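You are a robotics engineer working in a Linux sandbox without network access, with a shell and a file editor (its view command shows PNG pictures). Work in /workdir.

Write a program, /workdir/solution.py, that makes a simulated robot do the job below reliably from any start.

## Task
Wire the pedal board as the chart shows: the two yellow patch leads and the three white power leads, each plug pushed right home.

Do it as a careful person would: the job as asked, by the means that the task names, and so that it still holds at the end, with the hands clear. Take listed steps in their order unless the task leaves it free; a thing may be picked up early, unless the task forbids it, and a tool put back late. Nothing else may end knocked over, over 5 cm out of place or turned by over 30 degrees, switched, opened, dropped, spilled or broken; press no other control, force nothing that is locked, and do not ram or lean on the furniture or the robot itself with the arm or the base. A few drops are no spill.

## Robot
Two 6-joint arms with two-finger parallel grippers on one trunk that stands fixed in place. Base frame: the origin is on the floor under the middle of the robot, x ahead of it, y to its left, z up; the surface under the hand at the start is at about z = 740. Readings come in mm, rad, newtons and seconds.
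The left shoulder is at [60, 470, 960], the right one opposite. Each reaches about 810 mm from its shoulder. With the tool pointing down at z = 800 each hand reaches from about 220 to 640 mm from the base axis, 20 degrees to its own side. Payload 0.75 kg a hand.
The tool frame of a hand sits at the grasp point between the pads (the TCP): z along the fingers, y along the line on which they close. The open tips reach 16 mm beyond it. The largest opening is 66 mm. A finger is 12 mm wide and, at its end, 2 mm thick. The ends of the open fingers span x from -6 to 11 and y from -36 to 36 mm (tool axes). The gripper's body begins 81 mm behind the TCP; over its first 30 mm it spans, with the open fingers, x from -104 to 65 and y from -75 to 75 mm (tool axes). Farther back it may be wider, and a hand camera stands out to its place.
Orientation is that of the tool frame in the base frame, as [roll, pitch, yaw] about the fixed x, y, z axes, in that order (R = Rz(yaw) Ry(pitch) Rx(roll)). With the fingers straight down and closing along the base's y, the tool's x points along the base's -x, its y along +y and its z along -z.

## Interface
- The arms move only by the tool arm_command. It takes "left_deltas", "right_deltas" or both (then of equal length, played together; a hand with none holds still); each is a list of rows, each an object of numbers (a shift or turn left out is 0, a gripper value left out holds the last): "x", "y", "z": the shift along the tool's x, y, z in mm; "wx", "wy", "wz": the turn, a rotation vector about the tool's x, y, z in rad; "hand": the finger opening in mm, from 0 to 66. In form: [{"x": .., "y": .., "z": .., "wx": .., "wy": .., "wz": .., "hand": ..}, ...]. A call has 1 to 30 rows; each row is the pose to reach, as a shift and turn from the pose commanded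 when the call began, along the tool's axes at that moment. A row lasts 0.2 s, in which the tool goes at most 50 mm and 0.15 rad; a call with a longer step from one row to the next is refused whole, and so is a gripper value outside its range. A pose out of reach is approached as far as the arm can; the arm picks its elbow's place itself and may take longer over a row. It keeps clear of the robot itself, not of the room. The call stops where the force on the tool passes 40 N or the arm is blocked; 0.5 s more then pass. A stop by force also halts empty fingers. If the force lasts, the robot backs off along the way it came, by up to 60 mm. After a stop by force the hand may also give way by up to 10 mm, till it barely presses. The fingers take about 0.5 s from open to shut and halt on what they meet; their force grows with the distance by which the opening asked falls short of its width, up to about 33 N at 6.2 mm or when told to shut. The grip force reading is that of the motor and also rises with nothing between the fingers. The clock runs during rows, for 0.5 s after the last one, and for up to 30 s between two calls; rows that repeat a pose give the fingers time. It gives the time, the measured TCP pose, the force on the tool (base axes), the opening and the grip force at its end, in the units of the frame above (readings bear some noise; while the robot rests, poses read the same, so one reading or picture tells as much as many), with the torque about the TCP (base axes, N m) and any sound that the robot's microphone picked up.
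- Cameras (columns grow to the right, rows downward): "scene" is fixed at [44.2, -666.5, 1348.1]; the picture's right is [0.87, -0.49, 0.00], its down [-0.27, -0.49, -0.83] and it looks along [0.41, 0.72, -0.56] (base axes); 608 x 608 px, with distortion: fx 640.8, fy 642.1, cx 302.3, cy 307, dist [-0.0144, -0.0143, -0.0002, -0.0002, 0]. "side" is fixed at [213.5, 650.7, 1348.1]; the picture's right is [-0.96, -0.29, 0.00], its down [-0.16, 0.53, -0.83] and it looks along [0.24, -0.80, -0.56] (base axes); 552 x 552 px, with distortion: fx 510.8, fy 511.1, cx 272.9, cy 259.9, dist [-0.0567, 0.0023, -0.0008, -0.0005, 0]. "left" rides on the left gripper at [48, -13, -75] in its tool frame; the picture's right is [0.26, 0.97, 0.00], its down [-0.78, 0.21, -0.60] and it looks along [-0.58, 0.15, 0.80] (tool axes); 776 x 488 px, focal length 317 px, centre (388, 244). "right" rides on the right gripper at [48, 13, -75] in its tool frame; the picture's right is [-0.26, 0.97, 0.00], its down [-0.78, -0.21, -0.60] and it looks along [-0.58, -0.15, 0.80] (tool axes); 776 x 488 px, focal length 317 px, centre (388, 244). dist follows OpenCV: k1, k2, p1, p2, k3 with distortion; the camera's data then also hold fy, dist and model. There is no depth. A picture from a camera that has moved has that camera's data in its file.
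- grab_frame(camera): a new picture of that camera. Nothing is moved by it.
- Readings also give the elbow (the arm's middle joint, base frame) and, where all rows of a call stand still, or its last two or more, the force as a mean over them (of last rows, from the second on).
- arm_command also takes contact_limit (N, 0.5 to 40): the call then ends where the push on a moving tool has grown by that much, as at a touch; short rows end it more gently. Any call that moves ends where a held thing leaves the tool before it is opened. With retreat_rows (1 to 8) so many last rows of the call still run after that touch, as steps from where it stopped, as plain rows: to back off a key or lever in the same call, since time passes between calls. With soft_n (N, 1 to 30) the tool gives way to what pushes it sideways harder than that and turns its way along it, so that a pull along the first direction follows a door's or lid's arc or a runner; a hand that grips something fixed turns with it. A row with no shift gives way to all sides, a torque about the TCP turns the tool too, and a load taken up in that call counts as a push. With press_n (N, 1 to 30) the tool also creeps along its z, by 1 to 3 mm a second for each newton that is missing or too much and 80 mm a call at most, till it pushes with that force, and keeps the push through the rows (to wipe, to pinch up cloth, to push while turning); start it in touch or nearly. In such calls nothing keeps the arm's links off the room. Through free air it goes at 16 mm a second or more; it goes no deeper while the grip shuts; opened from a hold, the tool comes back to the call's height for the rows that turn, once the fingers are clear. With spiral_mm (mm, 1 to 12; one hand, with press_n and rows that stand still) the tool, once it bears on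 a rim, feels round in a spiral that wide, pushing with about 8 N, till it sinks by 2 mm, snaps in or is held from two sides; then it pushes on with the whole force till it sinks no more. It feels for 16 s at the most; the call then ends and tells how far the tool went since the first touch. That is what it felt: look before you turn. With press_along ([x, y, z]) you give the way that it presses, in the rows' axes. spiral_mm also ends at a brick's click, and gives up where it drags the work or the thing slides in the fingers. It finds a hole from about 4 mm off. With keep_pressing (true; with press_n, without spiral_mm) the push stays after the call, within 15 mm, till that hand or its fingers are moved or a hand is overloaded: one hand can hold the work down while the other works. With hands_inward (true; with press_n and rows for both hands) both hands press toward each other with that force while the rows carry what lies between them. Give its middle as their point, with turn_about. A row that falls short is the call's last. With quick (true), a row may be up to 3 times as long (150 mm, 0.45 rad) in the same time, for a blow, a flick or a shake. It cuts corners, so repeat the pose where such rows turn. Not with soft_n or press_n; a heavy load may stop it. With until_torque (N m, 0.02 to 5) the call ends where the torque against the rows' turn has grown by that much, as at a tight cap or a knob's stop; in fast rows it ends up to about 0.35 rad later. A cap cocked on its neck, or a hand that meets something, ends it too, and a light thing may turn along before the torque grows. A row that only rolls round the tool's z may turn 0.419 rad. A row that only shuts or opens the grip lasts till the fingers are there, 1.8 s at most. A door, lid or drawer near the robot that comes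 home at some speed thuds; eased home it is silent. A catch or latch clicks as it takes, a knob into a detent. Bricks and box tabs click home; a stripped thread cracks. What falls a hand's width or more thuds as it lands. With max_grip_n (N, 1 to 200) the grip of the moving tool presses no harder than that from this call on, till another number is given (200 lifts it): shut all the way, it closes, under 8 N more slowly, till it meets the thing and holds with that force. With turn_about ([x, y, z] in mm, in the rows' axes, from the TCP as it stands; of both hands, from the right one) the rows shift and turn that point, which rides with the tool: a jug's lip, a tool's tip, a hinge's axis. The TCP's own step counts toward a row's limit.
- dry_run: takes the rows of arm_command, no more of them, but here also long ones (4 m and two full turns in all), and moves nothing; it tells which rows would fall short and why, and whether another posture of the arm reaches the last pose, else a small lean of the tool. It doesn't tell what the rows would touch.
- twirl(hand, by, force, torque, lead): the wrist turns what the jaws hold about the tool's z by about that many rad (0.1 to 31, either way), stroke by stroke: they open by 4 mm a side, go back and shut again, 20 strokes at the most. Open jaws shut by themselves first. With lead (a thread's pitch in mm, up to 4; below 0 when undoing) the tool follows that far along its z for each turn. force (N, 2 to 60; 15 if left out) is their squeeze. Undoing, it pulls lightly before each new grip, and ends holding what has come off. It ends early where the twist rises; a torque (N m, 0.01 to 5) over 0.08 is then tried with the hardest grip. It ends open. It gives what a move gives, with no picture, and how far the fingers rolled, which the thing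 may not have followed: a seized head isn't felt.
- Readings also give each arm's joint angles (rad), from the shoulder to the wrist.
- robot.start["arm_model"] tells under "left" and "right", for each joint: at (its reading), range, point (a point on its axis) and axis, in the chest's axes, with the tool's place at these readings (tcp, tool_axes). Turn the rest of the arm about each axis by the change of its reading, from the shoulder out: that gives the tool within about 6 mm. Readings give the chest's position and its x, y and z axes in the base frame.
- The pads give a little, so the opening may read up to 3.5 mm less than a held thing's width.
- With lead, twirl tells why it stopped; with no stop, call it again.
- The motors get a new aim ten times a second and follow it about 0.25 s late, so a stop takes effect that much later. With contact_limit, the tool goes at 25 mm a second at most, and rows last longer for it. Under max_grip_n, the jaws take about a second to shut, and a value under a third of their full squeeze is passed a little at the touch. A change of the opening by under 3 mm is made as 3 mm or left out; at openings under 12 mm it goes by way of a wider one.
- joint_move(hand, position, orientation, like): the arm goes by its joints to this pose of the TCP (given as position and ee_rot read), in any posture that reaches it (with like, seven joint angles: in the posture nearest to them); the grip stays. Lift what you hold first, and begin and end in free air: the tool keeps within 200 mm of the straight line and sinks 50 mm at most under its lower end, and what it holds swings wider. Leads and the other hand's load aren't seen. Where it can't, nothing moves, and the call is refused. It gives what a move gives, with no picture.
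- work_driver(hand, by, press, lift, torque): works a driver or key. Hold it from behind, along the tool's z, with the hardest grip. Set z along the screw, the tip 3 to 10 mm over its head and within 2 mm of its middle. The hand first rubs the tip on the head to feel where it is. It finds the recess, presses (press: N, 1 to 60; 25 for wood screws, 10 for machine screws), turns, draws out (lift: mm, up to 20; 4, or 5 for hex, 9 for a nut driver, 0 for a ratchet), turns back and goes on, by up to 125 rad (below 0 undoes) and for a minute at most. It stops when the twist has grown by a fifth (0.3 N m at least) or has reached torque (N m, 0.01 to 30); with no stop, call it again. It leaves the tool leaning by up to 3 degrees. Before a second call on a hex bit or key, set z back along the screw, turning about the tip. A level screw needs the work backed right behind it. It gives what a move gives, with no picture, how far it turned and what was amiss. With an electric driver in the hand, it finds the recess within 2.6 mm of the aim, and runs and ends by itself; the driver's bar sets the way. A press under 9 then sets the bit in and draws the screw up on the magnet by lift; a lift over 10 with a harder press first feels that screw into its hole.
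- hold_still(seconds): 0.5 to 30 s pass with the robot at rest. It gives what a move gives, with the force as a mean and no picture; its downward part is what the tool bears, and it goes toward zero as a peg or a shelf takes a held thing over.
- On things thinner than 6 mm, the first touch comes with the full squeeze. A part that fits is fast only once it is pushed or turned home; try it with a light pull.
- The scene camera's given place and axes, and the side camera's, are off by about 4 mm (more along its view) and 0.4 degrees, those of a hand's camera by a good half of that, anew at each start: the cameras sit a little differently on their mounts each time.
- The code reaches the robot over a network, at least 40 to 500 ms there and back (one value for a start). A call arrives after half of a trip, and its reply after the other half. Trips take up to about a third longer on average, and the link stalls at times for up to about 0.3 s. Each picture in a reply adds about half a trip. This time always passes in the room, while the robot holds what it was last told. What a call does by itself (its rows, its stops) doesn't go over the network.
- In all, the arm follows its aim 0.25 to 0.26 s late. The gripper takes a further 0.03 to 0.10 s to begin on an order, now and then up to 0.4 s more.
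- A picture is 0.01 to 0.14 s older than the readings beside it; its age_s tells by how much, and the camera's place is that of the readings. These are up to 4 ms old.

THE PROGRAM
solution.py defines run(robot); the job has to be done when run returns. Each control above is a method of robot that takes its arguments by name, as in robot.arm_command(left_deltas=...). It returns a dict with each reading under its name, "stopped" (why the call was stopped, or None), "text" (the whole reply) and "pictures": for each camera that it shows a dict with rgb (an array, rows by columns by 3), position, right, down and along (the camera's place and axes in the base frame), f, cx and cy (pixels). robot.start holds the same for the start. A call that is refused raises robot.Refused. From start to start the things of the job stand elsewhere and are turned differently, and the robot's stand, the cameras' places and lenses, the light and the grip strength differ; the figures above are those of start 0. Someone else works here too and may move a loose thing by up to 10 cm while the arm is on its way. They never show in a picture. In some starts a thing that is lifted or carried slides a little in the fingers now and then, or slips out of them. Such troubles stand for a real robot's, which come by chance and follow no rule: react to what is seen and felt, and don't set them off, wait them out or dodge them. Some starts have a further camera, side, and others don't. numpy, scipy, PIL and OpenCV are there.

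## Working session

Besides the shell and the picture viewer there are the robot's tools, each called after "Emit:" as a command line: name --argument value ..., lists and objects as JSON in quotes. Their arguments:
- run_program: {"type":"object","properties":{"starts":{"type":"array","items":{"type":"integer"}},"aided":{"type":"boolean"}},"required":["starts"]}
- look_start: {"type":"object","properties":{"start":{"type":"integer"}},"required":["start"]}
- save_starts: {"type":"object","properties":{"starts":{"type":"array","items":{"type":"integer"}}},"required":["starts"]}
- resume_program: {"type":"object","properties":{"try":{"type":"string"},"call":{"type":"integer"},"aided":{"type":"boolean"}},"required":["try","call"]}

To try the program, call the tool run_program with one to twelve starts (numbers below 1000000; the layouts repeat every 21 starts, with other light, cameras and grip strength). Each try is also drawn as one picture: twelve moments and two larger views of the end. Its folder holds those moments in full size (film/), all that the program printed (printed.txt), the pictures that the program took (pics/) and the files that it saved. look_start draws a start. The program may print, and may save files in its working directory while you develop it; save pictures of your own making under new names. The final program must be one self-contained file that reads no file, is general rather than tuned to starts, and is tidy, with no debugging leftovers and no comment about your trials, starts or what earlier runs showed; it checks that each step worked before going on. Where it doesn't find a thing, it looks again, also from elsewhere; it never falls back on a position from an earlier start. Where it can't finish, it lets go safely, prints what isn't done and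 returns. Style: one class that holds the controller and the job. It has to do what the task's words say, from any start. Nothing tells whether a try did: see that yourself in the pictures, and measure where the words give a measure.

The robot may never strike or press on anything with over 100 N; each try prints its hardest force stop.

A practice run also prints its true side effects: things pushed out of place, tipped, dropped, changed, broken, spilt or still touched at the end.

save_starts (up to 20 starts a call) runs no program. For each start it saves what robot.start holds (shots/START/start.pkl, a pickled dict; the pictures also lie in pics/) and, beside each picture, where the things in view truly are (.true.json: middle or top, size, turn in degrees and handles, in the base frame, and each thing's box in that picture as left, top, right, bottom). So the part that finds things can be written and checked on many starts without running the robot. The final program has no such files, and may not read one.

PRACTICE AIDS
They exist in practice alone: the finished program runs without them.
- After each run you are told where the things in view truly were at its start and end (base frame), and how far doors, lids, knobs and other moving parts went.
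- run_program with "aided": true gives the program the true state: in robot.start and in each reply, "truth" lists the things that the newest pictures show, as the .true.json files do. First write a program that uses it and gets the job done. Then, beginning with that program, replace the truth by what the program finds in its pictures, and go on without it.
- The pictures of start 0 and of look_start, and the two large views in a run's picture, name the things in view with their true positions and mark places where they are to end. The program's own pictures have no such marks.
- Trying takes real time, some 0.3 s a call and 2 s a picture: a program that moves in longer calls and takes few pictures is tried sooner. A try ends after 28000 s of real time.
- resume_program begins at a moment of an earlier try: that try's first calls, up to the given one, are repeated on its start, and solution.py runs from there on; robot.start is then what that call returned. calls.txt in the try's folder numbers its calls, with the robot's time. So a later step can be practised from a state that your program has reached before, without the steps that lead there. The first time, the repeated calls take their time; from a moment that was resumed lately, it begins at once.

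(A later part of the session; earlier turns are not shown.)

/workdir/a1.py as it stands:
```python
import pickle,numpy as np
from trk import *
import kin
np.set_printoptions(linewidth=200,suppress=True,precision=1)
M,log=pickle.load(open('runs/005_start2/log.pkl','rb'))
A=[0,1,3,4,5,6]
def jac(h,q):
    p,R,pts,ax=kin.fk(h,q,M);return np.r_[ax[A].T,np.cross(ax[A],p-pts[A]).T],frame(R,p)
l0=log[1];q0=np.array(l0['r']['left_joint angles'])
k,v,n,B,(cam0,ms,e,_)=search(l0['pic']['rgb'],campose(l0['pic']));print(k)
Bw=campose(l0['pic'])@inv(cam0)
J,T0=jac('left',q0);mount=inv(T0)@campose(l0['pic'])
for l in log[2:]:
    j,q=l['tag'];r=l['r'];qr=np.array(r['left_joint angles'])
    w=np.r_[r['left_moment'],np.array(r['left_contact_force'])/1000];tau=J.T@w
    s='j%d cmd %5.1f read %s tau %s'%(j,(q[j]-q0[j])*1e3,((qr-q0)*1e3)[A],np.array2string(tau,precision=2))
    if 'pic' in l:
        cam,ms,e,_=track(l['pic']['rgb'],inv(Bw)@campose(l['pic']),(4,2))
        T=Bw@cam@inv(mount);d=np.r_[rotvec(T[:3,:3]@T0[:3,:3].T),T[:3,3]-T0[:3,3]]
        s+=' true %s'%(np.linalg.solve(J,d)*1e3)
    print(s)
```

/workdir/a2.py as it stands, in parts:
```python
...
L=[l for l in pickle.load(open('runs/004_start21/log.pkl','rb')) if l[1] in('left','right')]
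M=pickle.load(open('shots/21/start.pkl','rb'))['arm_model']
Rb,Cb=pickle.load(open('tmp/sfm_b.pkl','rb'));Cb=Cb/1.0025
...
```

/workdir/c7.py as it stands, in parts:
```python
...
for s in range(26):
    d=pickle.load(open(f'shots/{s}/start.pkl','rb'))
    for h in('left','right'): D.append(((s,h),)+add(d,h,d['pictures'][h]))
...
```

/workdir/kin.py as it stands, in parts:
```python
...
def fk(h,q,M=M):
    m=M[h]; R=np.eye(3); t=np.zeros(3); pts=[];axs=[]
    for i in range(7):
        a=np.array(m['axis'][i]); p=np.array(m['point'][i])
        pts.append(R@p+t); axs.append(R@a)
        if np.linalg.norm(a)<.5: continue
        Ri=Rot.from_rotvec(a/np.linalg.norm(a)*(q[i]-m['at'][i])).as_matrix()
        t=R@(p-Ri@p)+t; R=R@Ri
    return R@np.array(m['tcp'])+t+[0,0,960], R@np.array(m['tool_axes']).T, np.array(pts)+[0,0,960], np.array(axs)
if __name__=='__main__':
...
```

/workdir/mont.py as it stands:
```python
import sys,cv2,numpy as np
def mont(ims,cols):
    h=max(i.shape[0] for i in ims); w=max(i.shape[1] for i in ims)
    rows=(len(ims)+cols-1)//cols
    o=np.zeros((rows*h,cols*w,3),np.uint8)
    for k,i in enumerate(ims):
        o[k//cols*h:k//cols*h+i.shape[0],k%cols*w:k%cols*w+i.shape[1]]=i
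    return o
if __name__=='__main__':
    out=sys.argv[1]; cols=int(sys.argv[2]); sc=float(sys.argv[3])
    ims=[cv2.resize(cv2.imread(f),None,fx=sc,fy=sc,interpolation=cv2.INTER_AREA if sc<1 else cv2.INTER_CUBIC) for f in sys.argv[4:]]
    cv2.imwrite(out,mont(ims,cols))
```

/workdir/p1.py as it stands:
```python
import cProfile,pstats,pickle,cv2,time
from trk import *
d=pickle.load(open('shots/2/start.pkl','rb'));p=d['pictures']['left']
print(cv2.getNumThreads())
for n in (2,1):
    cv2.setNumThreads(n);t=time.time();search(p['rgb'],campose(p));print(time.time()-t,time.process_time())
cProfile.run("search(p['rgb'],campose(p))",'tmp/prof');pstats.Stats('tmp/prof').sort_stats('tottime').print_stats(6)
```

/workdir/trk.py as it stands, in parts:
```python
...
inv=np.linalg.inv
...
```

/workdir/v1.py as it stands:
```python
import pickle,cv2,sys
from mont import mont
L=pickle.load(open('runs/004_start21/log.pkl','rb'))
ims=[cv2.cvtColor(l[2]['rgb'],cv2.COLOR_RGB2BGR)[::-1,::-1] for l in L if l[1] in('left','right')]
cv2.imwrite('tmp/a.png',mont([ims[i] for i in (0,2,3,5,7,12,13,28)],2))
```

View /workdir/tmp/a.png

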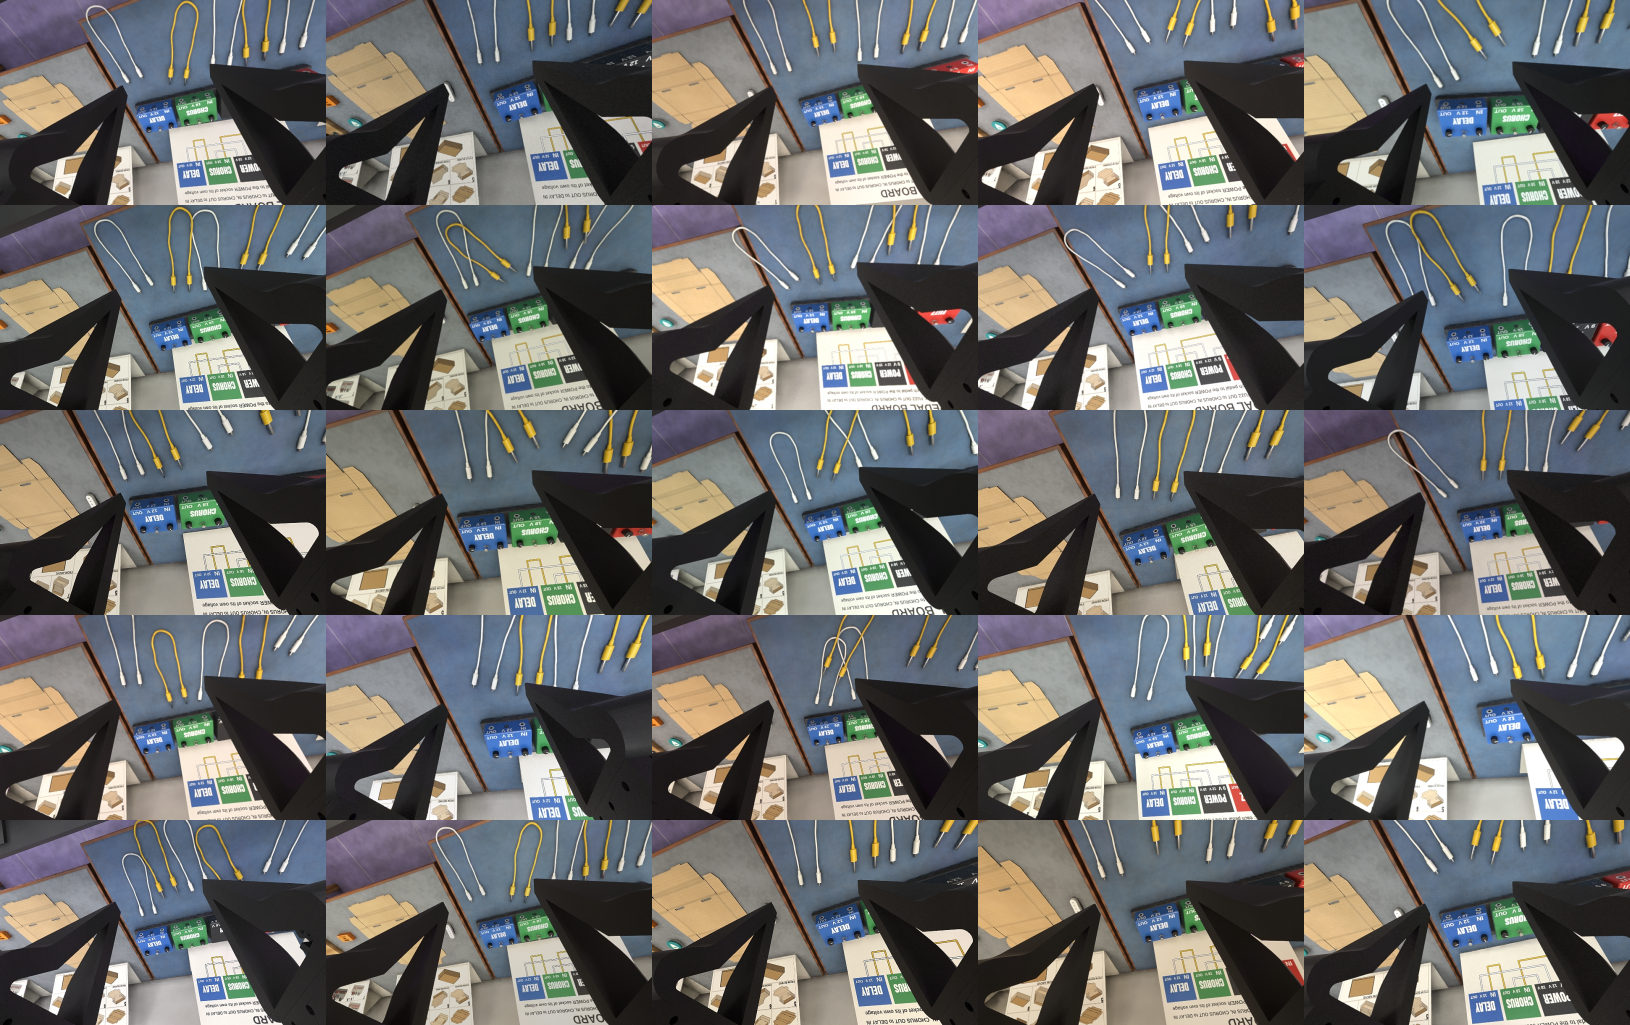

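```bash
cd /workdir && cat > a3.py <<'E'
import pickle,numpy as np
from kin import fk
np.set_printoptions(linewidth=200,suppress=True,precision=2)
M,log=pickle.load(open('runs/005_start2/log.pkl','rb'))
print(M['left']['range']);print(log[3]['r']['text'])
I=[0,1,3,4,5,6];A=[];B=[];tag=[]
for l in log:
    if l['tag'] is None: continue
    r=l['r'];q=np.array(r['left_joint angles']);p,R,pts,ax=fk('left',q,M)
    J=np.vstack([np.cross(ax[I],p-pts[I]).T/1000,ax[I].T])
    tau=J.T@np.r_[r['left_contact_force'],r['left_moment']]
    A.append((l['tag'][1]-q)[I]*1000);B.append(tau);tag.append(l['tag'][0])
A=np.array(A);B=np.array(B)
for j in range(6):
    c=np.polyfit(A[:,j],B[:,j],1);print(j,c*[1000,1],(B[:,j]-np.polyval(c,A[:,j])).std(),A[:,j].std(),B[:,j].std())
for t,a,b,l in list(zip(tag,A,B,[l for l in log if l['tag'] is not None]))[:66]: print(t,a,b,np.array(l['r']['left_joint angles'])[I]*1000)
E
python a3.py
```

```text
[[-3.05433, 3.05433], [-1.81514, 1.22173], [0.0, 0.0], [0.03491, 3.10669], [-3.05433, 3.05433], [-1.8326, 2.19911], [-3.05433, 3.05433]]
t: 8.6
left_position: [451.8, 144.8, 864.9]
left_ee_rot: [-3.126, 0.695, -3.129]
left_contact_force: [-2.3, 2.4, -0.1]
left_moment: [0.04, -0.04, 0.0]
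left_grip_width: 66.0
left_grasp_force: 0.1
left_joint angles: [0.887, 0.445, 0.0, 1.799, -0.956, 0.642, 1.609]
left_elbow: [175.9, 327.9, 1204.9]
right_position: [329.6, -399.9, 997.3]
right_ee_rot: [3.133, -0.012, 3.14]
right_contact_force: [3.0, 0.5, 0.8]
right_moment: [-0.02, 0.07, -0.01]
right_grip_width: 66.0
right_grasp_force: 0.0
right_joint angles: [0.246, -0.234, 0.0, 2.035, 0.012, 1.351, 0.244]
right_elbow: [48.9, -472.9, 1265.9]
left joints allow a turn about the tool's z of: [4.538, -1.396]
chest position: [0.1, 0.0, 960.0]
chest axes: [[1.0, 0.0, 0.0], [0.0, 1.0, 0.0], [0.0, 0.0, 1.0]]
0 [46.99 -0.02] 0.28251174153338027 1.3933940538003025 0.29000050491885127
1 [-45.45  -0.08] 0.33201653277596493 5.7578804434276245 0.4227517611187173
2 [-100.2     0.36] 0.4429530019477936 2.790718157701849 0.5238302275143976
3 [-6.15 -0.04] 0.09317692805361422 4.995740185902288 0.09811681638945956
4 [-23.07   0.01] 0.22854920553308938 2.9707569448537594 0.23860814567864552
5 [-1.72  0.01] 0.03156014897431832 5.888995848940928 0.033141547386055445
0 [ 0. -2.  4. -5. -2.  0.] [-0.12 -0.2   0.89  0.15  0.57 -0.01] [ 887.  445. 1799. -958.  644. 1611.]
0 [ 4. -2.  4. -7.  0.  2.] [-0.19  0.37  1.17  0.18  0.5  -0.03] [ 887.  445. 1799. -956.  642. 1609.]
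0 [ 5. -2.  4. -7.  0.  2.] [-0.02 -0.07  0.12 -0.02  0.15 -0.04] [ 890.  445. 1799. -956.  642. 1609.]
0 [ 4. -2.  4. -8.  0.  4.] [ 0.14  0.31  0.47  0.09  0.14 -0.02] [ 895.  445. 1799. -955.  642. 1607.]
0 [ 2. -2.  4. -8.  0.  4.] [-0.01  0.13 -0.34 -0.14 -0.13 -0.05] [ 901.  445. 1799. -955.  642. 1607.]
0 [  5.  -2.   4. -10.   0.   5.] [ 0.72 -0.05 -0.14  0.09 -0.17  0.02] [ 902.  445. 1799. -953.  642. 1606.]
0 [  1.  -2.   4. -10.   1.   5.] [ 0.36 -0.29 -0.77 -0.09 -0.23  0.05] [ 902.  445. 1799. -953.  641. 1606.]
0 [-3. -2.  4. -8.  3.  5.] [-0.18  0.1   0.5   0.13  0.15  0.02] [ 902.  445. 1799. -955.  639. 1606.]
0 [-4. -2.  4. -8. -2.  5.] [-0.19  0.11  0.36  0.1   0.06  0.04] [ 899.  445. 1799. -955.  644. 1606.]
0 [-3. -2.  4. -8. -2.  5.] [ 0.24  0.37  0.52  0.11  0.07 -0.04] [ 894.  445. 1799. -955.  644. 1606.]
0 [ -1.  -2.   4. -10.  -2.   7.] [ 0.06  0.02  0.03 -0.05  0.12 -0.03] [ 888.  445. 1799. -953.  644. 1604.]
0 [  0.  -2.   4. -10.   0.   9.] [-0.25  0.03 -0.08 -0.05  0.12  0.01] [ 883.  445. 1799. -953.  642. 1602.]
0 [ -2.  -2.   4. -12.   0.   9.] [-0.35  0.15 -0.23 -0.12 -0.1  -0.02] [ 881.  445. 1799. -951.  642. 1602.]
0 [ -1.  -2.   4. -12.   0.   9.] [ 0.04 -0.35 -0.27 -0.08 -0.   -0.02] [ 876.  445. 1799. -951.  642. 1602.]
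0 [  0.  -2.   4. -12.   1.  11.] [-0.08 -0.14 -0.45 -0.12 -0.03 -0.01] [ 871.  445. 1799. -951.  641. 1600.]
0 [ -2.  -2.   4. -15.   1.  11.] [-0.29 -0.09  0.32 -0.03  0.2  -0.02] [ 869.  445. 1799. -948.  641. 1600.]
0 [  1.  -2.   4. -17.   1.  11.] [ 0.37 -0.08 -0.09  0.05 -0.06  0.02] [ 862.  445. 1799. -946.  641. 1600.]
0 [  2.  -2.   4. -17.   3.  12.] [ 0.45 -0.09 -0.47 -0.02 -0.21  0.03] [ 857.  445. 1799. -946.  639. 1599.]
0 [  5.  -2.   4. -15.   3.  11.] [ 0.46 -0.26  0.37  0.1   0.04 -0.04] [ 862.  445. 1799. -948.  639. 1600.]
0 [ 1. -2.  4. -1.  3. -7.] [ 0.11 -0.55 -0.21  0.01 -0.07  0.05] [ 874.  445. 1799. -962.  639. 1618.]
0 [  2.  -2.   4. -10.  -2.   7.] [-0.05  0.1   0.34 -0.01  0.08 -0.06] [ 881.  445. 1799. -953.  644. 1604.]
1 [  2.   2.   4. -12.  -4.   9.] [-0.23 -0.26 -0.05 -0.02  0.07  0.03] [ 881.  445. 1799. -951.  646. 1602.]
1 [ 0.  6.  4. -7. -4.  0.] [-0.08 -0.7  -0.34 -0.06  0.08  0.02] [ 883.  445. 1799. -956.  646. 1611.]
1 [ 0.  5.  4.  0. -2. -7.] [ 0.18 -0.64 -0.08 -0.    0.21 -0.01] [ 883.  450. 1799. -963.  644. 1618.]
1 [  0.   7.   4.   6.   0. -10.] [-0.4  -0.34 -0.13 -0.04  0.24  0.03] [ 883.  452. 1799. -969.  642. 1621.]
1 [ 0.  6.  4. -5. -2. -3.] [-0.45 -0.    0.69 -0.02  0.36 -0.08] [ 883.  457. 1799. -958.  644. 1614.]
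1 [ 0.  6.  4. -3. -2. -5.] [ 0.35 -0.33  0.19  0.11  0.07  0.03] [ 883.  461. 1799. -960.  644. 1616.]
1 [ 0.  0.  4. -7. -2. -2.] [-0.01 -0.3  -0.19 -0.01  0.04  0.02] [ 883.  463. 1799. -956.  644. 1613.]
1 [ 0. -4.  4. -7. -2.  0.] [-0.28 -0.27  0.12 -0.04  0.19 -0.  ] [ 883.  463. 1799. -956.  644. 1611.]
1 [ 0. -8.  4. -8. -2.  2.] [ 0.53  0.25 -0.38 -0.   -0.4  -0.  ] [ 883.  463. 1799. -955.  644. 1609.]
1 [  0. -12.   4.  -8.  -2.   2.] [ 0.1   0.63  0.47  0.1  -0.06 -0.02] [ 883.  463. 1799. -955.  644. 1609.]
1 [  0. -16.   5. -15.  -4.   7.] [ 0.59  1.1   0.21  0.21 -0.28  0.04] [ 883.  463. 1798. -948.  646. 1604.]
1 [  0. -20.   5. -12.  -2.   4.] [ 0.48  0.66 -0.13  0.03 -0.35 -0.02] [ 883.  463. 1798. -951.  644. 1607.]
1 [  0. -24.   5. -19.  -2.  12.] [ 0.41  0.64 -0.06  0.02 -0.35 -0.03] [ 883.  463. 1798. -944.  644. 1599.]
1 [  0. -24.   5.  -8.  -4.   5.] [-0.05  1.58  0.46  0.13 -0.33  0.01] [ 883.  459. 1798. -955.  646. 1606.]
1 [  0. -21.   5.  -5.  -4.  -5.] [ 0.52  0.46 -0.8  -0.05 -0.63  0.04] [ 883.  452. 1798. -958.  646. 1616.]
1 [  0. -22.   5. -10.  -4.   5.] [ 0.17  1.46  0.2   0.09 -0.43 -0.01] [ 883.  449. 1798. -953.  646. 1606.]
1 [  0. -19.   5.  -7.  -4.  -2.] [ 0.16  0.37 -0.87 -0.13 -0.49  0.02] [ 883.  442. 1798. -956.  646. 1613.]
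1 [  0. -21.   5.  -7.  -4.  -2.] [ 0.28  0.84 -0.45 -0.12 -0.54 -0.05] [ 883.  440. 1798. -956.  646. 1613.]
1 [  0. -11.   5.  -7.  -4.   4.] [ 0.27  0.53 -0.39 -0.03 -0.31  0.  ] [ 883.  438. 1798. -956.  646. 1607.]
1 [  0.  -3.   4. -12.  -2.   5.] [-0.13 -0.49 -0.38 -0.16 -0.08 -0.04] [ 883.  438. 1799. -951.  644. 1606.]
1 [ 0.  5.  4. -3. -2. -5.] [-0.08 -0.32 -0.19 -0.04  0.09  0.03] [ 883.  438. 1799. -960.  644. 1616.]
3 [ 0.  5.  8. -7. -2.  5.] [ 0.53 -0.86 -0.65 -0.07 -0.08  0.01] [ 883.  438. 1799. -956.  644. 1606.]
3 [ 0.  5.  3.  0.  1. -5.] [ 0.2  -0.32 -0.13 -0.03 -0.06 -0.04] [ 883.  438. 1808. -963.  641. 1616.]
3 [ 0.  5.  5.  2.  1. -9.] [ 0.19 -0.52 -0.78 -0.09 -0.27  0.06] [ 883.  438. 1810. -965.  641. 1620.]
3 [ 0.  3.  9. -7.  1.  0.] [-0.04 -0.38 -0.44 -0.14 -0.17 -0.03] [ 883.  440. 1810. -956.  641. 1611.]
3 [ 0.  3.  6. -3.  1. -5.] [ 0.02 -0.71 -0.92 -0.11 -0.22  0.07] [ 883.  440. 1817. -960.  641. 1616.]
3 [ 0.  3.  7. -1.  1. -9.] [-0.38 -0.38 -0.5  -0.11  0.07  0.05] [ 883.  440. 1820. -962.  641. 1620.]
3 [ 0.  3.  1. -1.  1. -9.] [-0.34 -0.03  0.56  0.03  0.29 -0.04] [ 883.  440. 1822. -962.  641. 1620.]
3 [ 0.  3. -1. -8.  0.  2.] [-0.42 -0.24  0.6   0.06  0.37 -0.  ] [ 883.  440. 1820. -955.  642. 1609.]
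3 [  0.   3.   0. -12.  -4.   7.] [-0.14 -0.18  0.31  0.08  0.24  0.02] [ 883.  440. 1815. -951.  646. 1604.]
3 [ 0.  3. -4. -7. -4.  0.] [-0.02  0.39  0.8   0.16  0.3  -0.02] [ 883.  440. 1815. -956.  646. 1611.]
3 [  0.   3.  -1. -14.  -4.   9.] [-0.17  0.3   0.85  0.11  0.27 -0.03] [ 883.  440. 1808. -949.  646. 1602.]
3 [  0.   3.  -3. -12.  -4.   5.] [-0.32  0.29  1.11  0.2   0.53 -0.  ] [ 883.  440. 1806. -951.  646. 1606.]
3 [  0.   1.   0. -14.  -4.   7.] [-0.08  0.24  0.98  0.19  0.32  0.  ] [ 883.  442. 1799. -949.  646. 1604.]
3 [  0.   1.  -4. -12.  -4.   2.] [-0.71 -0.28  0.85  0.1   0.62  0.03] [ 883.  442. 1799. -951.  646. 1609.]
3 [  0.   1.  -5. -12.  -2.   4.] [-0.48  0.57  1.1   0.21  0.55  0.03] [ 883.  442. 1796. -951.  644. 1607.]
3 [  0.   1.  -4. -14.  -2.  12.] [0.01 0.11 0.75 0.18 0.28 0.  ] [ 883.  442. 1791. -949.  644. 1599.]
3 [  0.   1.  -2. -14.  -2.  11.] [ 0.15  0.41  1.02  0.22  0.25 -0.02] [ 883.  442. 1785. -949.  644. 1600.]
3 [  0.   1.  -5. -14.  -2.  11.] [-0.36  0.34  0.94  0.15  0.39 -0.02] [ 883.  442. 1784. -949.  644. 1600.]
3 [ 0.  1.  5. -3.  0. -3.] [-0.17 -0.32 -0.33 -0.05  0.08  0.04] [ 883.  442. 1782. -960.  642. 1614.]
3 [ 0.  1.  8. -1.  0. -7.] [ 0.57 -0.6  -0.98 -0.11 -0.44  0.02] [ 883.  442. 1787. -962.  642. 1618.]
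3 [ 0.  1. 11. -8.  0.  7.] [ 0.21 -0.46 -0.83 -0.16 -0.24  0.01] [ 883.  442. 1792. -955.  642. 1604.]
4 [ 0.  1.  7. -9.  0. 11.] [-0.24 -0.28 -0.79 -0.24 -0.13 -0.01] [ 883.  442. 1796. -948.  642. 1600.]
4 [ 0.  1.  7. -3.  0. -2.] [ 0.21 -0.37 -0.35 -0.05 -0.2  -0.02] [ 883.  442. 1796. -948.  642. 1613.]
4 [ 0.  1.  7. -6.  0.  4.] [ 0.16  0.26  0.33  0.06  0.06 -0.03] [ 883.  442. 1796. -939.  642. 1607.]
```

```bash
mkdir -p /workdir/old && cd /workdir && mv a1.py a2.py a3.py c?.py p1.py v1.py sfm.py old/ && cat > job.py <<'E'
"""Wires the pedal board: finds the leads with the hand cameras and pushes every plug home."""
from types import SimpleNamespace

import cv2
import numpy as np
from numpy.linalg import inv, norm
from scipy.spatial.transform import Rotation

HANDS = ('left', 'right')
JOINTS = [0, 1, 3, 4, 5, 6]
EX, EY, EZ = np.eye(3)

# Board frame: origin in the middle of the row of sockets, x into the board, y left, z up (mm).
TOP, TABLE = 24.6, -46.0
BOXES = {'FUZZ': (195, 38.5, (200, 45, 40), ('IN', '9 V', 'OUT')),
         'POWER': (65, 58, (50, 50, 52), ('9 V', '12 V', '18 V')),
         'CHORUS': (-65, 65, (60, 150, 70), ('IN', '18 V', 'OUT')),
         'DELAY': (-195, 51, (45, 90, 185), ('IN', '12 V', 'OUT'))}
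LABELS = {'IN': (11.5, 1.23, .1), '9 V': (18.3, 1.23, -.2), 'OUT': (26.1, 1.045, .4),
          '12 V': (25.3, 1.045, .2), '18 V': (25.3, 1.045, .2)}
SCALE = 3.0

# Plug frame: origin in the middle of the body's front face, x toward the tip.
BODY = 27.0
RADIUS = {'white': 5.5, 'yellow': 7.0}
TIP = {'white': 9.0, 'yellow': 30.0}

# Layout of the estimated state: board pose, then for each arm the lasting and the passing
# errors of its joint readings and the error of its camera mount.
BOARD = np.arange(4)
LASTING = {'left': np.arange(4, 10), 'right': np.arange(22, 28)}
PASSING = {h: i + 6 for h, i in LASTING.items()}
MOUNT = {h: i + 12 for h, i in LASTING.items()}


def frame(turn=np.eye(3), place=(0, 0, 0)):
    pose = np.eye(4)
    pose[:3, :3], pose[:3, 3] = turn, place
    return pose


def rot(vector):
    return cv2.Rodrigues(np.asarray(vector, float))[0]


def twist(start, end):
    """Shift and rotation vector from one pose to another, in the axes that both are given in."""
    return np.r_[end[:3, 3] - start[:3, 3], Rotation.from_matrix(end[:3, :3] @ start[:3, :3].T).as_rotvec()]


def moved(pose, step):
    return frame(rot(step[3:]) @ pose[:3, :3], pose[:3, 3] + step[:3])


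def unit(vectors):
    return vectors / (norm(vectors, axis=-1, keepdims=True) + 1e-9)


class Unfinished(Exception):
    pass


class PedalBoardWirer:
    def __init__(self, robot):
        self.robot = robot
        self.reading = robot.start
        self.chest = frame(place=robot.start['chest position'])
        self.landmarks = self.draw_landmarks()
        self.state = np.zeros(40)
        spread = np.r_[300, 300, 5, .3, np.tile(np.r_[[.02] * 3, [.04] * 3, [.001] * 6, [2] * 3, [.005] * 3], 2)]
        self.cov = np.diag(spread ** 2)
        self.board_known = False
        self.arms = {}
        for hand in HANDS:
            model = {k: np.array(v, float) for k, v in robot.start['arm_model'][hand].items()}
            self.arms[hand] = arm = SimpleNamespace(
                axes=unit(model['axis'][JOINTS]), points=model['point'][JOINTS], zero=model['at'][JOINTS],
                limits=model['range'][JOINTS].T,
                tool=frame(Rotation.from_matrix(model['tool_axes'].T).as_matrix(), model['tcp']),
                lag=np.array([[-2.5, -20, -5, -5, -3, -5], [2.5, 6, 7, 5, 3, 5]]) / 1000)
            arm.command = self.read_pose(hand)
            arm.aim = self.joints(hand)
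            arm.mount = inv(arm.command) @ self.given_pose(robot.start['pictures'][hand])

    # ---------------------------------------------------------------- kinematics

    def joints(self, hand):
        return np.array(self.reading[hand + '_joint angles'])[JOINTS]

    def read_pose(self, hand):
        turn = Rotation.from_euler('xyz', self.reading[hand + '_ee_rot']).as_matrix()
        return frame(turn, self.reading[hand + '_position'])

    @staticmethod
    def given_pose(picture):
        axes = np.array([picture['right'], picture['down'], picture['along']]).T
        return frame(Rotation.from_matrix(axes).as_matrix(), picture['position'])

    def chain(self, hand, q):
        """Tool pose and Jacobian in the base frame."""
        arm, pose, axes, points = self.arms[hand], self.chest, [], []
        for axis, point, angle in zip(arm.axes, arm.points, q - arm.zero):
            axes.append(pose[:3, :3] @ axis)
            points.append(pose[:3, :3] @ point + pose[:3, 3])
            turn = rot(axis * angle)
            pose = pose @ frame(turn, point - turn @ point)
        pose = pose @ arm.tool
        return pose, np.c_[np.cross(axes, pose[:3, 3] - np.array(points)), axes].T

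    def inverse(self, hand, pose, q):
        weight = np.r_[1, 1, 1, 200, 200, 200]
        for _ in range(30):
            here, jac = self.chain(hand, q)
            miss, jac = twist(here, pose) * weight, jac * weight[:, None]
            if norm(miss) < .03:
                break
            step = np.linalg.solve(jac.T @ jac + 30 * np.eye(6), jac.T @ miss)
            q = np.clip(q + step / max(1, abs(step).max() / .4), *self.arms[hand].limits)
        return q, norm(miss)

    def board(self, state=None):
        state = self.state if state is None else state
        return frame(rot(state[3] * EZ), state[:3] + [530, 40, 786])

    def tool(self, hand, state=None):
        """Best estimate of the true tool pose in the board frame."""
        state = self.state if state is None else state
        q = self.joints(hand) + state[LASTING[hand]] + state[PASSING[hand]]
        return inv(self.board(state)) @ self.chain(hand, q)[0]

    def mount(self, hand, state=None):
        return moved(self.arms[hand].mount, (self.state if state is None else state)[MOUNT[hand]])

    def camera(self, hand, state=None):
        return self.tool(hand, state) @ self.mount(hand, state)

    @staticmethod
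    def posed(place, tilt, yaw=0., roll=0.):
        """Tool pose with the fingers leaning forward by tilt from straight down (rad)."""
        return frame(rot(yaw * EZ) @ rot(roll * EX) @ rot(-tilt * EY) @ np.diag([-1., 1, -1]), place)

    # ---------------------------------------------------------------- motion

    def play(self, hand, poses, opening=None, **options):
        """Command these poses of the base frame, a row each."""
        arm = self.arms[hand]
        for first in range(0, len(poses), 30):
            rows = []
            for pose in poses[first:first + 30]:
                step = twist(np.eye(4), inv(arm.command) @ pose)
                rows.append(dict(zip(('x', 'y', 'z', 'wx', 'wy', 'wz'), map(float, step))))
                if opening is not None:
                    rows[-1]['hand'] = float(opening)
            before = self.joints(hand)
            self.reading = self.robot.arm_command(**{hand + '_deltas': rows}, **options)
            self.age(hand, abs(self.joints(hand) - before))
            arm.command = pose
            if self.reading['stopped']:
                arm.command, arm.aim = self.read_pose(hand), self.joints(hand)
                return False
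        return True

    def age(self, hand, travel):
        """Widen the estimate after a move."""
        lasting, passing = LASTING[hand], PASSING[hand]
        keep = np.exp(-travel / .05) * .9
        self.state[passing] *= keep
        self.cov[passing] *= keep[:, None]
        self.cov[:, passing] *= keep
        self.cov[passing, passing] += .001 ** 2 * (1 - keep ** 2)
        self.cov[lasting, lasting] += .002 ** 2 * travel

    def go(self, hand, *goals, opening=None, stride=25., rest=1):
        """Move the true tool in straight lines through these poses of the board frame."""
        arm = self.arms[hand]
        error = self.state[LASTING[hand]] + self.state[PASSING[hand]]
        q = held = start = self.joints(hand)
        here, poses, aim, way = self.tool(hand), [], arm.aim, np.zeros(6)
        for goal in goals:
            step = twist(here, goal)
            count = int(max(norm(step[:3]) / stride, norm(step[3:]) / min(.1, stride / 200))) + 1
            for k in range(1, count + 1):
                q = self.inverse(hand, self.board() @ moved(here, step * k / count), q + error)[0] - error
                due = abs(q - held) > .0012
                way = np.where(due, np.sign(q - held), way)
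                held = np.where(due, q, held)
                aim = np.where(way != 0, q + np.where(way > 0, arm.lag[1], arm.lag[0]), aim)
                poses.append(self.chain(hand, aim)[0])
            here = goal
        arm.aim = aim
        if not self.play(hand, poses + poses[-1:] * rest, opening):
            return False
        lag = self.inverse(hand, arm.command, self.joints(hand))[0] - self.joints(hand)
        for j in np.flatnonzero((abs(self.joints(hand) - start) > .004) & (way != 0)):
            side = int(way[j] > 0)
            arm.lag[side, j] += .4 * np.clip(lag[j] - arm.lag[side, j], -.008, .008)
        return True

    def grip(self, hand, opening, rows=2):
        self.play(hand, [self.arms[hand].command] * rows, opening)
        return self.reading[hand + '_grip_width']

    # ---------------------------------------------------------------- estimation

    @staticmethod
    def project(camera, points, lens=np.array([317.2, 387.5, 243.5])):
        seen = (points - camera[:3, 3]) @ camera[:3, :3]
        return lens[0] * seen[..., :2] / np.maximum(seen[..., 2:], 1) + lens[1:]

    @staticmethod
    def refine(misses, prior, cov, guess, free, sigma, gate):
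        """Robust iterated Kalman update; misses(x) has a row (px) for each measured point."""
        x, info = guess.copy(), inv(cov)
        for k in range(9):
            miss = misses(x)
            if k % 3 == 0:
                jac = np.zeros(miss.shape + x.shape)
                for i in free:
                    jac[..., i] = (misses(x + 1e-5 * np.eye(len(x))[i]) - miss) / 1e-5
            weight = 1 / (sigma * (1 + (norm(miss, axis=1) / max(.8, gate * .6 ** k)) ** 2)) ** 2
            weighted = (jac * weight[:, None, None]).reshape(-1, len(x)).T
            normal = weighted @ jac.reshape(-1, len(x)) + info
            x = x - np.linalg.solve(normal, weighted @ miss.ravel() + info @ (x - prior))
        cov = inv(normal)
        return x, (cov + cov.T) / 2, norm(misses(x), axis=1)

    # ---------------------------------------------------------------- seeing the board

    @staticmethod
    def draw_word(text, width, height, stroke):
        parts = []
        for letter in text:
            glyph = np.zeros((120, 140), np.uint8)
            cv2.putText(glyph, letter, (15, 100), cv2.FONT_HERSHEY_SIMPLEX, 3.2, 255, stroke, cv2.LINE_AA)
            if letter == '1':
                cv2.line(glyph, (33, 98), (68, 98), 255, stroke - 2)
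            x, y, w, h = cv2.boundingRect(glyph)
            parts.append(cv2.resize(glyph[y:y + h, x:x + w], (w, 80)) if w else np.zeros((80, 20), np.uint8))
            parts.append(np.zeros((80, 9), np.uint8))
        size = round(width * SCALE), round(height * SCALE)
        word = cv2.resize(np.hstack(parts[:-1]), size, interpolation=cv2.INTER_AREA)
        return np.pad(word, int(2 * SCALE)).astype(np.float32)

    @staticmethod
    def draw_socket(jack, on_colour):
        size = int(19 * SCALE)
        y, x = (np.mgrid[:size * 4, :size * 4] + .5) / 4 / SCALE - size / SCALE / 2
        r = np.hypot(x, y)
        if jack:
            face = (np.maximum(abs(y), abs(y) / 2 + abs(x) * .866) < 6.85) * (r > 3.7) - .1 * (r < 3.7)
        else:
            face = (abs(r - 3.65) < .35) - .1 * on_colour * (r < 6.2)
        return cv2.resize(face.astype(np.float32) * 255, (size, size), interpolation=cv2.INTER_AREA)

    def draw_landmarks(self):
        """The print on the boxes as (middle, direction of the print's down, picture)."""
        marks = []
        for name, (middle, width, _, labels) in BOXES.items():
            marks.append((np.array([36.3, middle - .3, TOP]), -EX, self.draw_word(name, width, 20.8, 25)))
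            for k, label in enumerate(labels):
                y, (width, grown, shift) = middle + 40 - 40 * k, LABELS[label]
                on_top = self.draw_word(label, width * grown, 8.7 * grown + .4, 12)
                marks += [(np.array([10.7, y - shift, TOP]), -EX, on_top),
                          (np.array([0, y - shift, 15.8]), -EZ, self.draw_word(label, width, 8.7, 12)),
                          (y * EY, -EZ, self.draw_socket('V' not in label, name != 'POWER'))]
        return marks

    @staticmethod
    def rectify(image, camera, middle, right, down, size, scale, lens=np.array([317.2, 387.5, 243.5])):
        """Square-on view of a patch of a plane, at scale px a mm."""
        matrix = np.array([[lens[0], 0, lens[1]], [0, lens[0], lens[2]], [0, 0, 1]])
        corner = middle - (right * (size[0] - 1) + down * (size[1] - 1)) / 2 / scale
        warp = matrix @ camera[:3, :3].T @ np.c_[right / scale, down / scale, corner - camera[:3, 3]]
        return cv2.warpPerspective(image, warp, size, flags=cv2.INTER_LINEAR | cv2.WARP_INVERSE_MAP)

    @staticmethod
    def peak(before, at, after):
        return np.clip((before - after) / 2 / np.minimum(before - 2 * at + after, -1e-9), -1, 1)

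    def match_landmarks(self, grey, camera, reach):
        """Rows of x, y, z, column, row for the landmarks found within reach (mm) of their expected place."""
        found, pad = [], int(reach * SCALE)
        for middle, down, template in self.landmarks:
            h, w = template.shape
            half = np.array([[1, 1], [1, -1], [-1, 1], [-1, -1]]) * [w / SCALE / 2 - 1, h / SCALE / 2 - 1]
            corners = self.project(camera, middle + half @ np.array([EY, down]))
            sight = camera[:3, 3] - middle
            facing = np.cross(EY, down) @ unit(sight)
            if facing < .2 or (corners < 0).any() or (corners >= grey.shape[::-1]).any():
                continue
            patch = self.rectify(grey, camera, middle, -EY, down, (w + 2 * pad, h + 2 * pad), SCALE)
            blur = .7 * norm(sight) / 317.2 * SCALE
            soft = cv2.GaussianBlur(template, (0, 0), blur, sigmaY=blur / max(facing, .3))
            score = cv2.matchTemplate(patch, soft, cv2.TM_CCOEFF_NORMED)
            _, best, _, (x, y) = cv2.minMaxLoc(score)
            if best > .6 and 0 < x < 2 * pad and 0 < y < 2 * pad and patch[y:y + h, x:x + w].std() > 3:
                dx, dy = x + self.peak(*score[y, x - 1:x + 2]) - pad, y + self.peak(*score[y - 1:y + 2, x]) - pad
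                found.append(np.r_[middle, self.project(camera, middle + (dy * down - dx * EY) / SCALE)])
        return np.array(found)

    def track(self, hand, rgb, reaches, guess):
        """Fit the state to the print on the boxes; gives the number of good matches, state and covariance."""
        grey, free = rgb.min(2).astype(np.float32), np.r_[BOARD, LASTING[hand], PASSING[hand], MOUNT[hand]]
        for reach in reaches:
            found = self.match_landmarks(grey, self.camera(hand, guess), reach)
            if len(found) < 3:
                return 0, self.state, self.cov
            guess, cov, miss = self.refine(lambda x: self.project(self.camera(hand, x), found[:, :3]) - found[:, 3:],
                                           self.state, self.cov, guess, free, .35, 3 * reach)
        return int((miss < 1).sum()), guess, cov

    def draw_box(self, name, scale):
        middle, _, colour, _ = BOXES[name]
        top = np.full((int(62 * SCALE), int(130 * SCALE), 3), 45, np.float32)
        top[:, int(7 * SCALE):int(123 * SCALE)] = colour
        for place, _, word in self.landmarks:
            if place[2] == TOP and abs(place[1] - middle) < 60:
                h, w = word.shape
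                row, column = int((62 - place[0]) * SCALE - h / 2), int((middle - place[1] + 65) * SCALE - w / 2)
                patch = top[row:row + h, column:column + w]
                patch += (235 - patch) * word[..., None] / 255
        small = cv2.resize(top, None, fx=scale / SCALE, fy=scale / SCALE, interpolation=cv2.INTER_AREA)
        return cv2.GaussianBlur(small, (0, 0), 1)

    def search_board(self, hand, rgb):
        """Look for the tops of the boxes anywhere on the table and track the likeliest places."""
        scale, size, middle, places = .5, (500, 200), np.array([570, 0, 786 + TOP]), []
        camera, image = self.board() @ self.camera(hand), cv2.GaussianBlur(rgb, (0, 0), 1).astype(np.float32)
        boxes = {name: self.draw_box(name, scale) for name in BOXES}
        for yaw in np.radians(np.arange(-20, 21, 5)):
            turn = rot(yaw * EZ)
            view = self.rectify(image, camera, middle, -turn @ EY, -turn @ EX, size, scale)
            for name, box in boxes.items():
                _, score, _, (x, y) = cv2.minMaxLoc(cv2.matchTemplate(view, box, cv2.TM_CCOEFF_NORMED))
                offset = np.array([y + (box.shape[0] - size[1]) / 2, x + (box.shape[1] - size[0]) / 2, 0]) / scale
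                origin = middle - turn @ (offset + [31, BOXES[name][0], TOP])
                places.append((score, np.r_[origin - [530, 40, 786], yaw, self.state[4:]]))
        best = 0, self.state, self.cov
        for _, guess in sorted(places, key=lambda place: -place[0])[:5]:
            best = max(best, self.track(hand, rgb, (10, 6, 3, 2), guess), key=lambda fit: fit[0])
            if best[0] >= 14:
                break
        return best

    def look(self, hand, reach=5, search=False):
        """Take a picture and let the board in it correct the estimate."""
        rgb = self.robot.grab_frame(camera=hand)['pictures'][hand]['rgb']
        count, state, cov = self.search_board(hand, rgb) if search else self.track(hand, rgb, (reach, 2), self.state)
        self.matches = count
        if count >= (8 if search else 3):
            self.state, self.cov = state, cov
        return rgb

    # ---------------------------------------------------------------- seeing fingers and plugs

    def find_edges(self, image, points, normals, reach, floor):
        """For each point, the nearby place along its normal where the image falls most steeply."""
        steps = np.arange(-reach - 1, reach + 1.01, .5)
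        where = (points[:, None] + normals[:, None] * steps[:, None]).astype(np.float32)
        values = cv2.remap(image, where[..., 0], where[..., 1], cv2.INTER_LINEAR, borderMode=cv2.BORDER_REPLICATE)
        fall, steps = values[:, :-2] - values[:, 2:], steps[1:-1]
        k = np.argmax((fall * np.exp(-.5 * (steps / reach) ** 2))[:, 1:-1], 1) + 1
        before, at, after = (fall[np.arange(len(k)), k + d] for d in (-1, 0, 1))
        return points + normals * (steps[k] + .5 * self.peak(before, at, after))[:, None], at > floor

    def fit_outline(self, outline, image, floor, prior, cov, free, reaches, sigma):
        """Fit outline(x), image points and their outward normals, to the edges of a bright thing."""
        x, spread, good = prior, cov, np.zeros(1, bool)
        for reach in reaches:
            points, normals = outline(x)
            edges, good = self.find_edges(image, points, normals, reach, floor)
            if good.sum() < 8:
                return prior, cov, 0.
            x, spread, miss = self.refine(lambda y: ((outline(y)[0] - edges) * normals).sum(1, keepdims=True)[good],
                                          prior, cov, x, free, sigma, 2 * reach)
        return x, spread, (miss < .9).sum() / len(good)

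    def fit_fingers(self, hand, rgb):
        """Correct the camera's mount by the outline of the fingertips."""
        corners = np.array([[-11.3, 2.6, -12], [-1.5, 0, 16], [8.3, 0, 16], [8.3, 2.6, 16], [12.4, 10.9, -4]])
        corners[:, 1] += .505 * self.reading[hand + '_grip_width']
        edges = [(corners[a] * [1, side, 1], (corners[a + 1] - corners[a]) * [1, side, 1], side, t)
                 for side in (-1, 1) for a in (0, 1, 3) for t in np.linspace(.1, .9, 8 if a == 1 else 14)]
        start, along, side, t = map(np.array, zip(*edges))
        points = start + along * t[:, None]

        def outline(x):
            camera = self.mount(hand, x)
            seen = self.project(camera, points)
            tangent = unit(self.project(camera, points + .01 * along) - seen)
            return seen, tangent[:, ::-1] * [1, -1] * side[:, None]

        image = cv2.GaussianBlur(-np.sqrt(rgb.max(2).astype(np.float32)), (0, 0), .8)
        state, cov, share = self.fit_outline(outline, image, .4, self.state, self.cov, MOUNT[hand],
                                             (16, 16, 10, 5, 3, 2), 1.5)
        if share > .5:
            self.state, self.cov = state, cov
        return share

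    @staticmethod
    def plug_colour(rgb, kind):
        """Picture that is bright where the colour is that of such a plug."""
        red, green, blue = cv2.split(rgb.astype(np.float32))
        warm = np.minimum(red, green)
        return cv2.GaussianBlur(np.minimum(warm, blue) if kind == 'white' else np.maximum(warm - blue, 0), (0, 0), .6)

    def plug_outline(self, camera, kind, front, axis, grown=0.):
        """Image points round a plug's body and their outward normals; front and axis may be stacks."""
        front, axis = front[..., None, :], axis[..., None, :]
        radius, sight = RADIUS[kind] + grown, camera[:3, 3] - front
        across = unit(np.cross(axis, sight))
        near = np.cross(across, axis)
        s = np.linspace(-grown, BODY + grown, 14)[1:-1, None]
        angle = np.radians([12, 24, 36, 48, 132, 144, 156, 168])[:, None]
        parts = [(front - s * axis + side * radius * across, axis + 0 * s) for side in (-1, 1)]
        for end, angles in ((1, np.r_[angle, np.radians([[66], [82], [98], [114]])]), (-1, angle)):
            middle = front + axis * (grown if end > 0 else -BODY - grown)
            bulge = -near * np.sign(((camera[:3, 3] - middle) * axis).sum(-1, keepdims=True) * end)
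            parts.append((middle + radius * (np.cos(angles) * across + np.sin(angles) * bulge),
                          np.cos(angles) * bulge - np.sin(angles) * across))
        points, along = (np.concatenate(part, -2) for part in zip(*parts))
        seen = self.project(camera, points)
        normals = unit(self.project(camera, points + .01 * along) - seen)[..., ::-1] * [1, -1]
        outward = ((seen - self.project(camera, front - BODY / 2 * axis)) * normals).sum(-1, keepdims=True)
        return seen, normals * np.sign(outward)

    @staticmethod
    def heading(yaw, pitch=0.):
        return np.stack([np.cos(yaw) * np.cos(pitch), np.sin(yaw) * np.cos(pitch), np.sin(pitch) + 0 * yaw], -1)

    def fit_plug(self, camera, image, kind, guess, spread, reaches):
        """Fit x, y, z, yaw and pitch of a plug; gives them and the share of the outline that was seen."""
        prior = np.r_[guess, 0.]

        def outline(x):
            seen, normals = self.plug_outline(camera, kind, x[:3], self.heading(x[3], x[4]))
            return seen + normals * x[5], normals

        x, _, share = self.fit_outline(outline, image, 10, prior, np.diag(np.r_[spread, .3] ** 2), range(6),
                                       reaches, .5)
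        return x[:5], share

    def find_plugs(self, hand, rgb, kind):
        """Plugs of this kind that lie on the table before the board."""
        camera, image, level = self.camera(hand), self.plug_colour(rgb, kind), TABLE + RADIUS[kind]
        middle, size = np.array([-185, 0, level]), (900, 350)
        view = self.rectify(image, camera, middle, -EY, -EX, size, 1.)
        view = cv2.morphologyEx(view, cv2.MORPH_TOPHAT, np.ones((29, 29), np.uint8))
        thick = cv2.erode(view, cv2.getStructuringElement(cv2.MORPH_ELLIPSE, (7, 7)))
        thick = cv2.GaussianBlur(thick, (0, 0), 3)
        rows, columns = np.nonzero((thick > 12) & (thick == cv2.dilate(thick, np.ones((11, 11), np.uint8))))
        plugs = []
        for k in np.argsort(-thick[rows, columns])[:24]:
            centre = middle + [(size[1] - 1) / 2 - rows[k], (size[0] - 1) / 2 - columns[k], 0]
            yaw, slide = (a.ravel() for a in np.meshgrid(np.radians(np.arange(0, 360, 8)), np.arange(4, 24, 3.)))
            axis = self.heading(yaw)
            front = centre + axis * slide[:, None]

            def mean(points):
                where = points.astype(np.float32)
                return cv2.remap(image, where[..., 0], where[..., 1], cv2.INTER_LINEAR).mean(1)

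            def on_axis(first, last):
                return self.project(camera, front[:, None] + axis[:, None] * np.linspace(first, last, 8)[:, None])

            inside, outside = (mean(self.plug_outline(camera, kind, front, axis, grown)[0]) for grown in (-2, 2.5))
            score = inside - outside + .3 * (mean(on_axis(-BODY - 3, -BODY - 20)) - mean(on_axis(4, 21)))
            best = np.argmax(score)
            if inside[best] - outside[best] < 20:
                continue
            pose, share = self.fit_plug(camera, image, kind, np.r_[front[best], yaw[best], 0],
                                        [3, 3, .3, .15, .01], (4, 2))
            if share > .55:
                plugs.append(SimpleNamespace(kind=kind, pose=pose, share=share, score=score[best]))
        kept = []
        for plug in sorted(plugs, key=lambda plug: -plug.score * plug.share):
            if all(norm(self.plug_middle(plug.pose) - self.plug_middle(other.pose)) > 10 for other in kept):
                kept.append(plug)
        return kept

    def plug_middle(self, pose):
        return pose[:3] - BODY / 2 * self.heading(pose[3], pose[4])
E
cat > t1.py <<'E'
import pickle,time,json,sys,numpy as np,cv2
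from job import *
from mont import mont
np.set_printoptions(linewidth=200,suppress=True,precision=1)
ims=[]
for s in map(int,sys.argv[1:]):
    d=pickle.load(open(f'shots/{s}/start.pkl','rb'))
    class R:
        start=d
        def grab_frame(self,camera): return d
    j=PedalBoardWirer(R())
    for h in HANDS:
        t=time.time();rgb=d['pictures'][h]['rgb'];sh=j.fit_fingers(h,rgb);t1=time.time();j.look(h,search=True);t2=time.time()
        P=[p for k in RADIUS for p in j.find_plugs(h,rgb,k)]
        print(s,h,round(sh,2),j.matches,j.state[:3],np.degrees(j.state[3]).round(1),j.state[LASTING[h]]*1000,j.state[MOUNT[h]][:3],np.diff([t,t1,t2,time.time()]))
        I=cv2.resize(rgb[:260,:,::-1],None,fx=1.3,fy=1.3)
        for p in P:
            uv,n=j.plug_outline(j.camera(h),p.kind,p.pose[:3],j.heading(p.pose[3]))
            for u in uv*1.3+.15: cv2.circle(I,np.int32(u*16),8,(0,0,255),-1,cv2.LINE_AA,4)
            u=j.project(j.camera(h),p.pose[:3]+j.heading(p.pose[3])*12)*1.3
            cv2.putText(I,f'{p.kind[0]}{p.share:.2f} {p.score:.0f}',np.int32(u+[0,8]),0,.35,(0,255,0),1)
        ims.append(I)
cv2.imwrite('tmp/a.png',mont(ims,2))
E
python t1.py 0 6 12 17
```

```text
0 left 0.89 14 [  0.5 -78.2   1.6] -1.3 [ -0.3   7.    3.7  -3.  -15.    0.7] [-0.8 -1.5  3.2] [0.1 2.9 0.8]
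0 right 0.86 18 [  4.7 -73.1   2.3] -0.1 [ -7.2   2.7   0.2 -13.8 -17.9  22.6] [ 2.5 -1.1  0.2] [0.1 3.  0.6]
6 left 0.96 17 [  7.7 -78.7   0.2] 2.4 [  0.    4.9   4.5 -27.3  15.    0.2] [ 2.2  0.2 -2.5] [0.1 3.5 0.8]
6 right 0.96 17 [ -2.8 -90.3  -0.2] 2.8 [  6.9  24.4  -3.2  -8.4 -29.5  44. ] [-2.2  1.4  4.3] [0.  3.  0.6]
12 left 0.99 19 [  7.2 -32.2   0.8] 6.3 [  0.4   4.4   2.4 -12.7  -5.3  -1.5] [ 0.3 -0.7 -1.8] [0.  2.9 1. ]
12 right 0.92 15 [ -1.2 -41.    1.9] 4.3 [ -4.2   3.2  -0.4 -23.  -27.2  -9.3] [-3.7 -2.4 -1.5] [0.  2.9 0.6]
17 left 0.92 17 [  4.4 -50.9   1.6] -3.7 [ -0.4   2.9  -0.3 -37.4 -31.9   2.1] [ 1.4 -2.2 -1.6] [0.  2.8 0.9]
17 right 0.97 15 [  2.6 -51.8   2. ] -3.8 [-2.7  2.5  1.2 23.2 -4.6  4.1] [2.  1.6 0.2] [0.  3.2 0.8]
```

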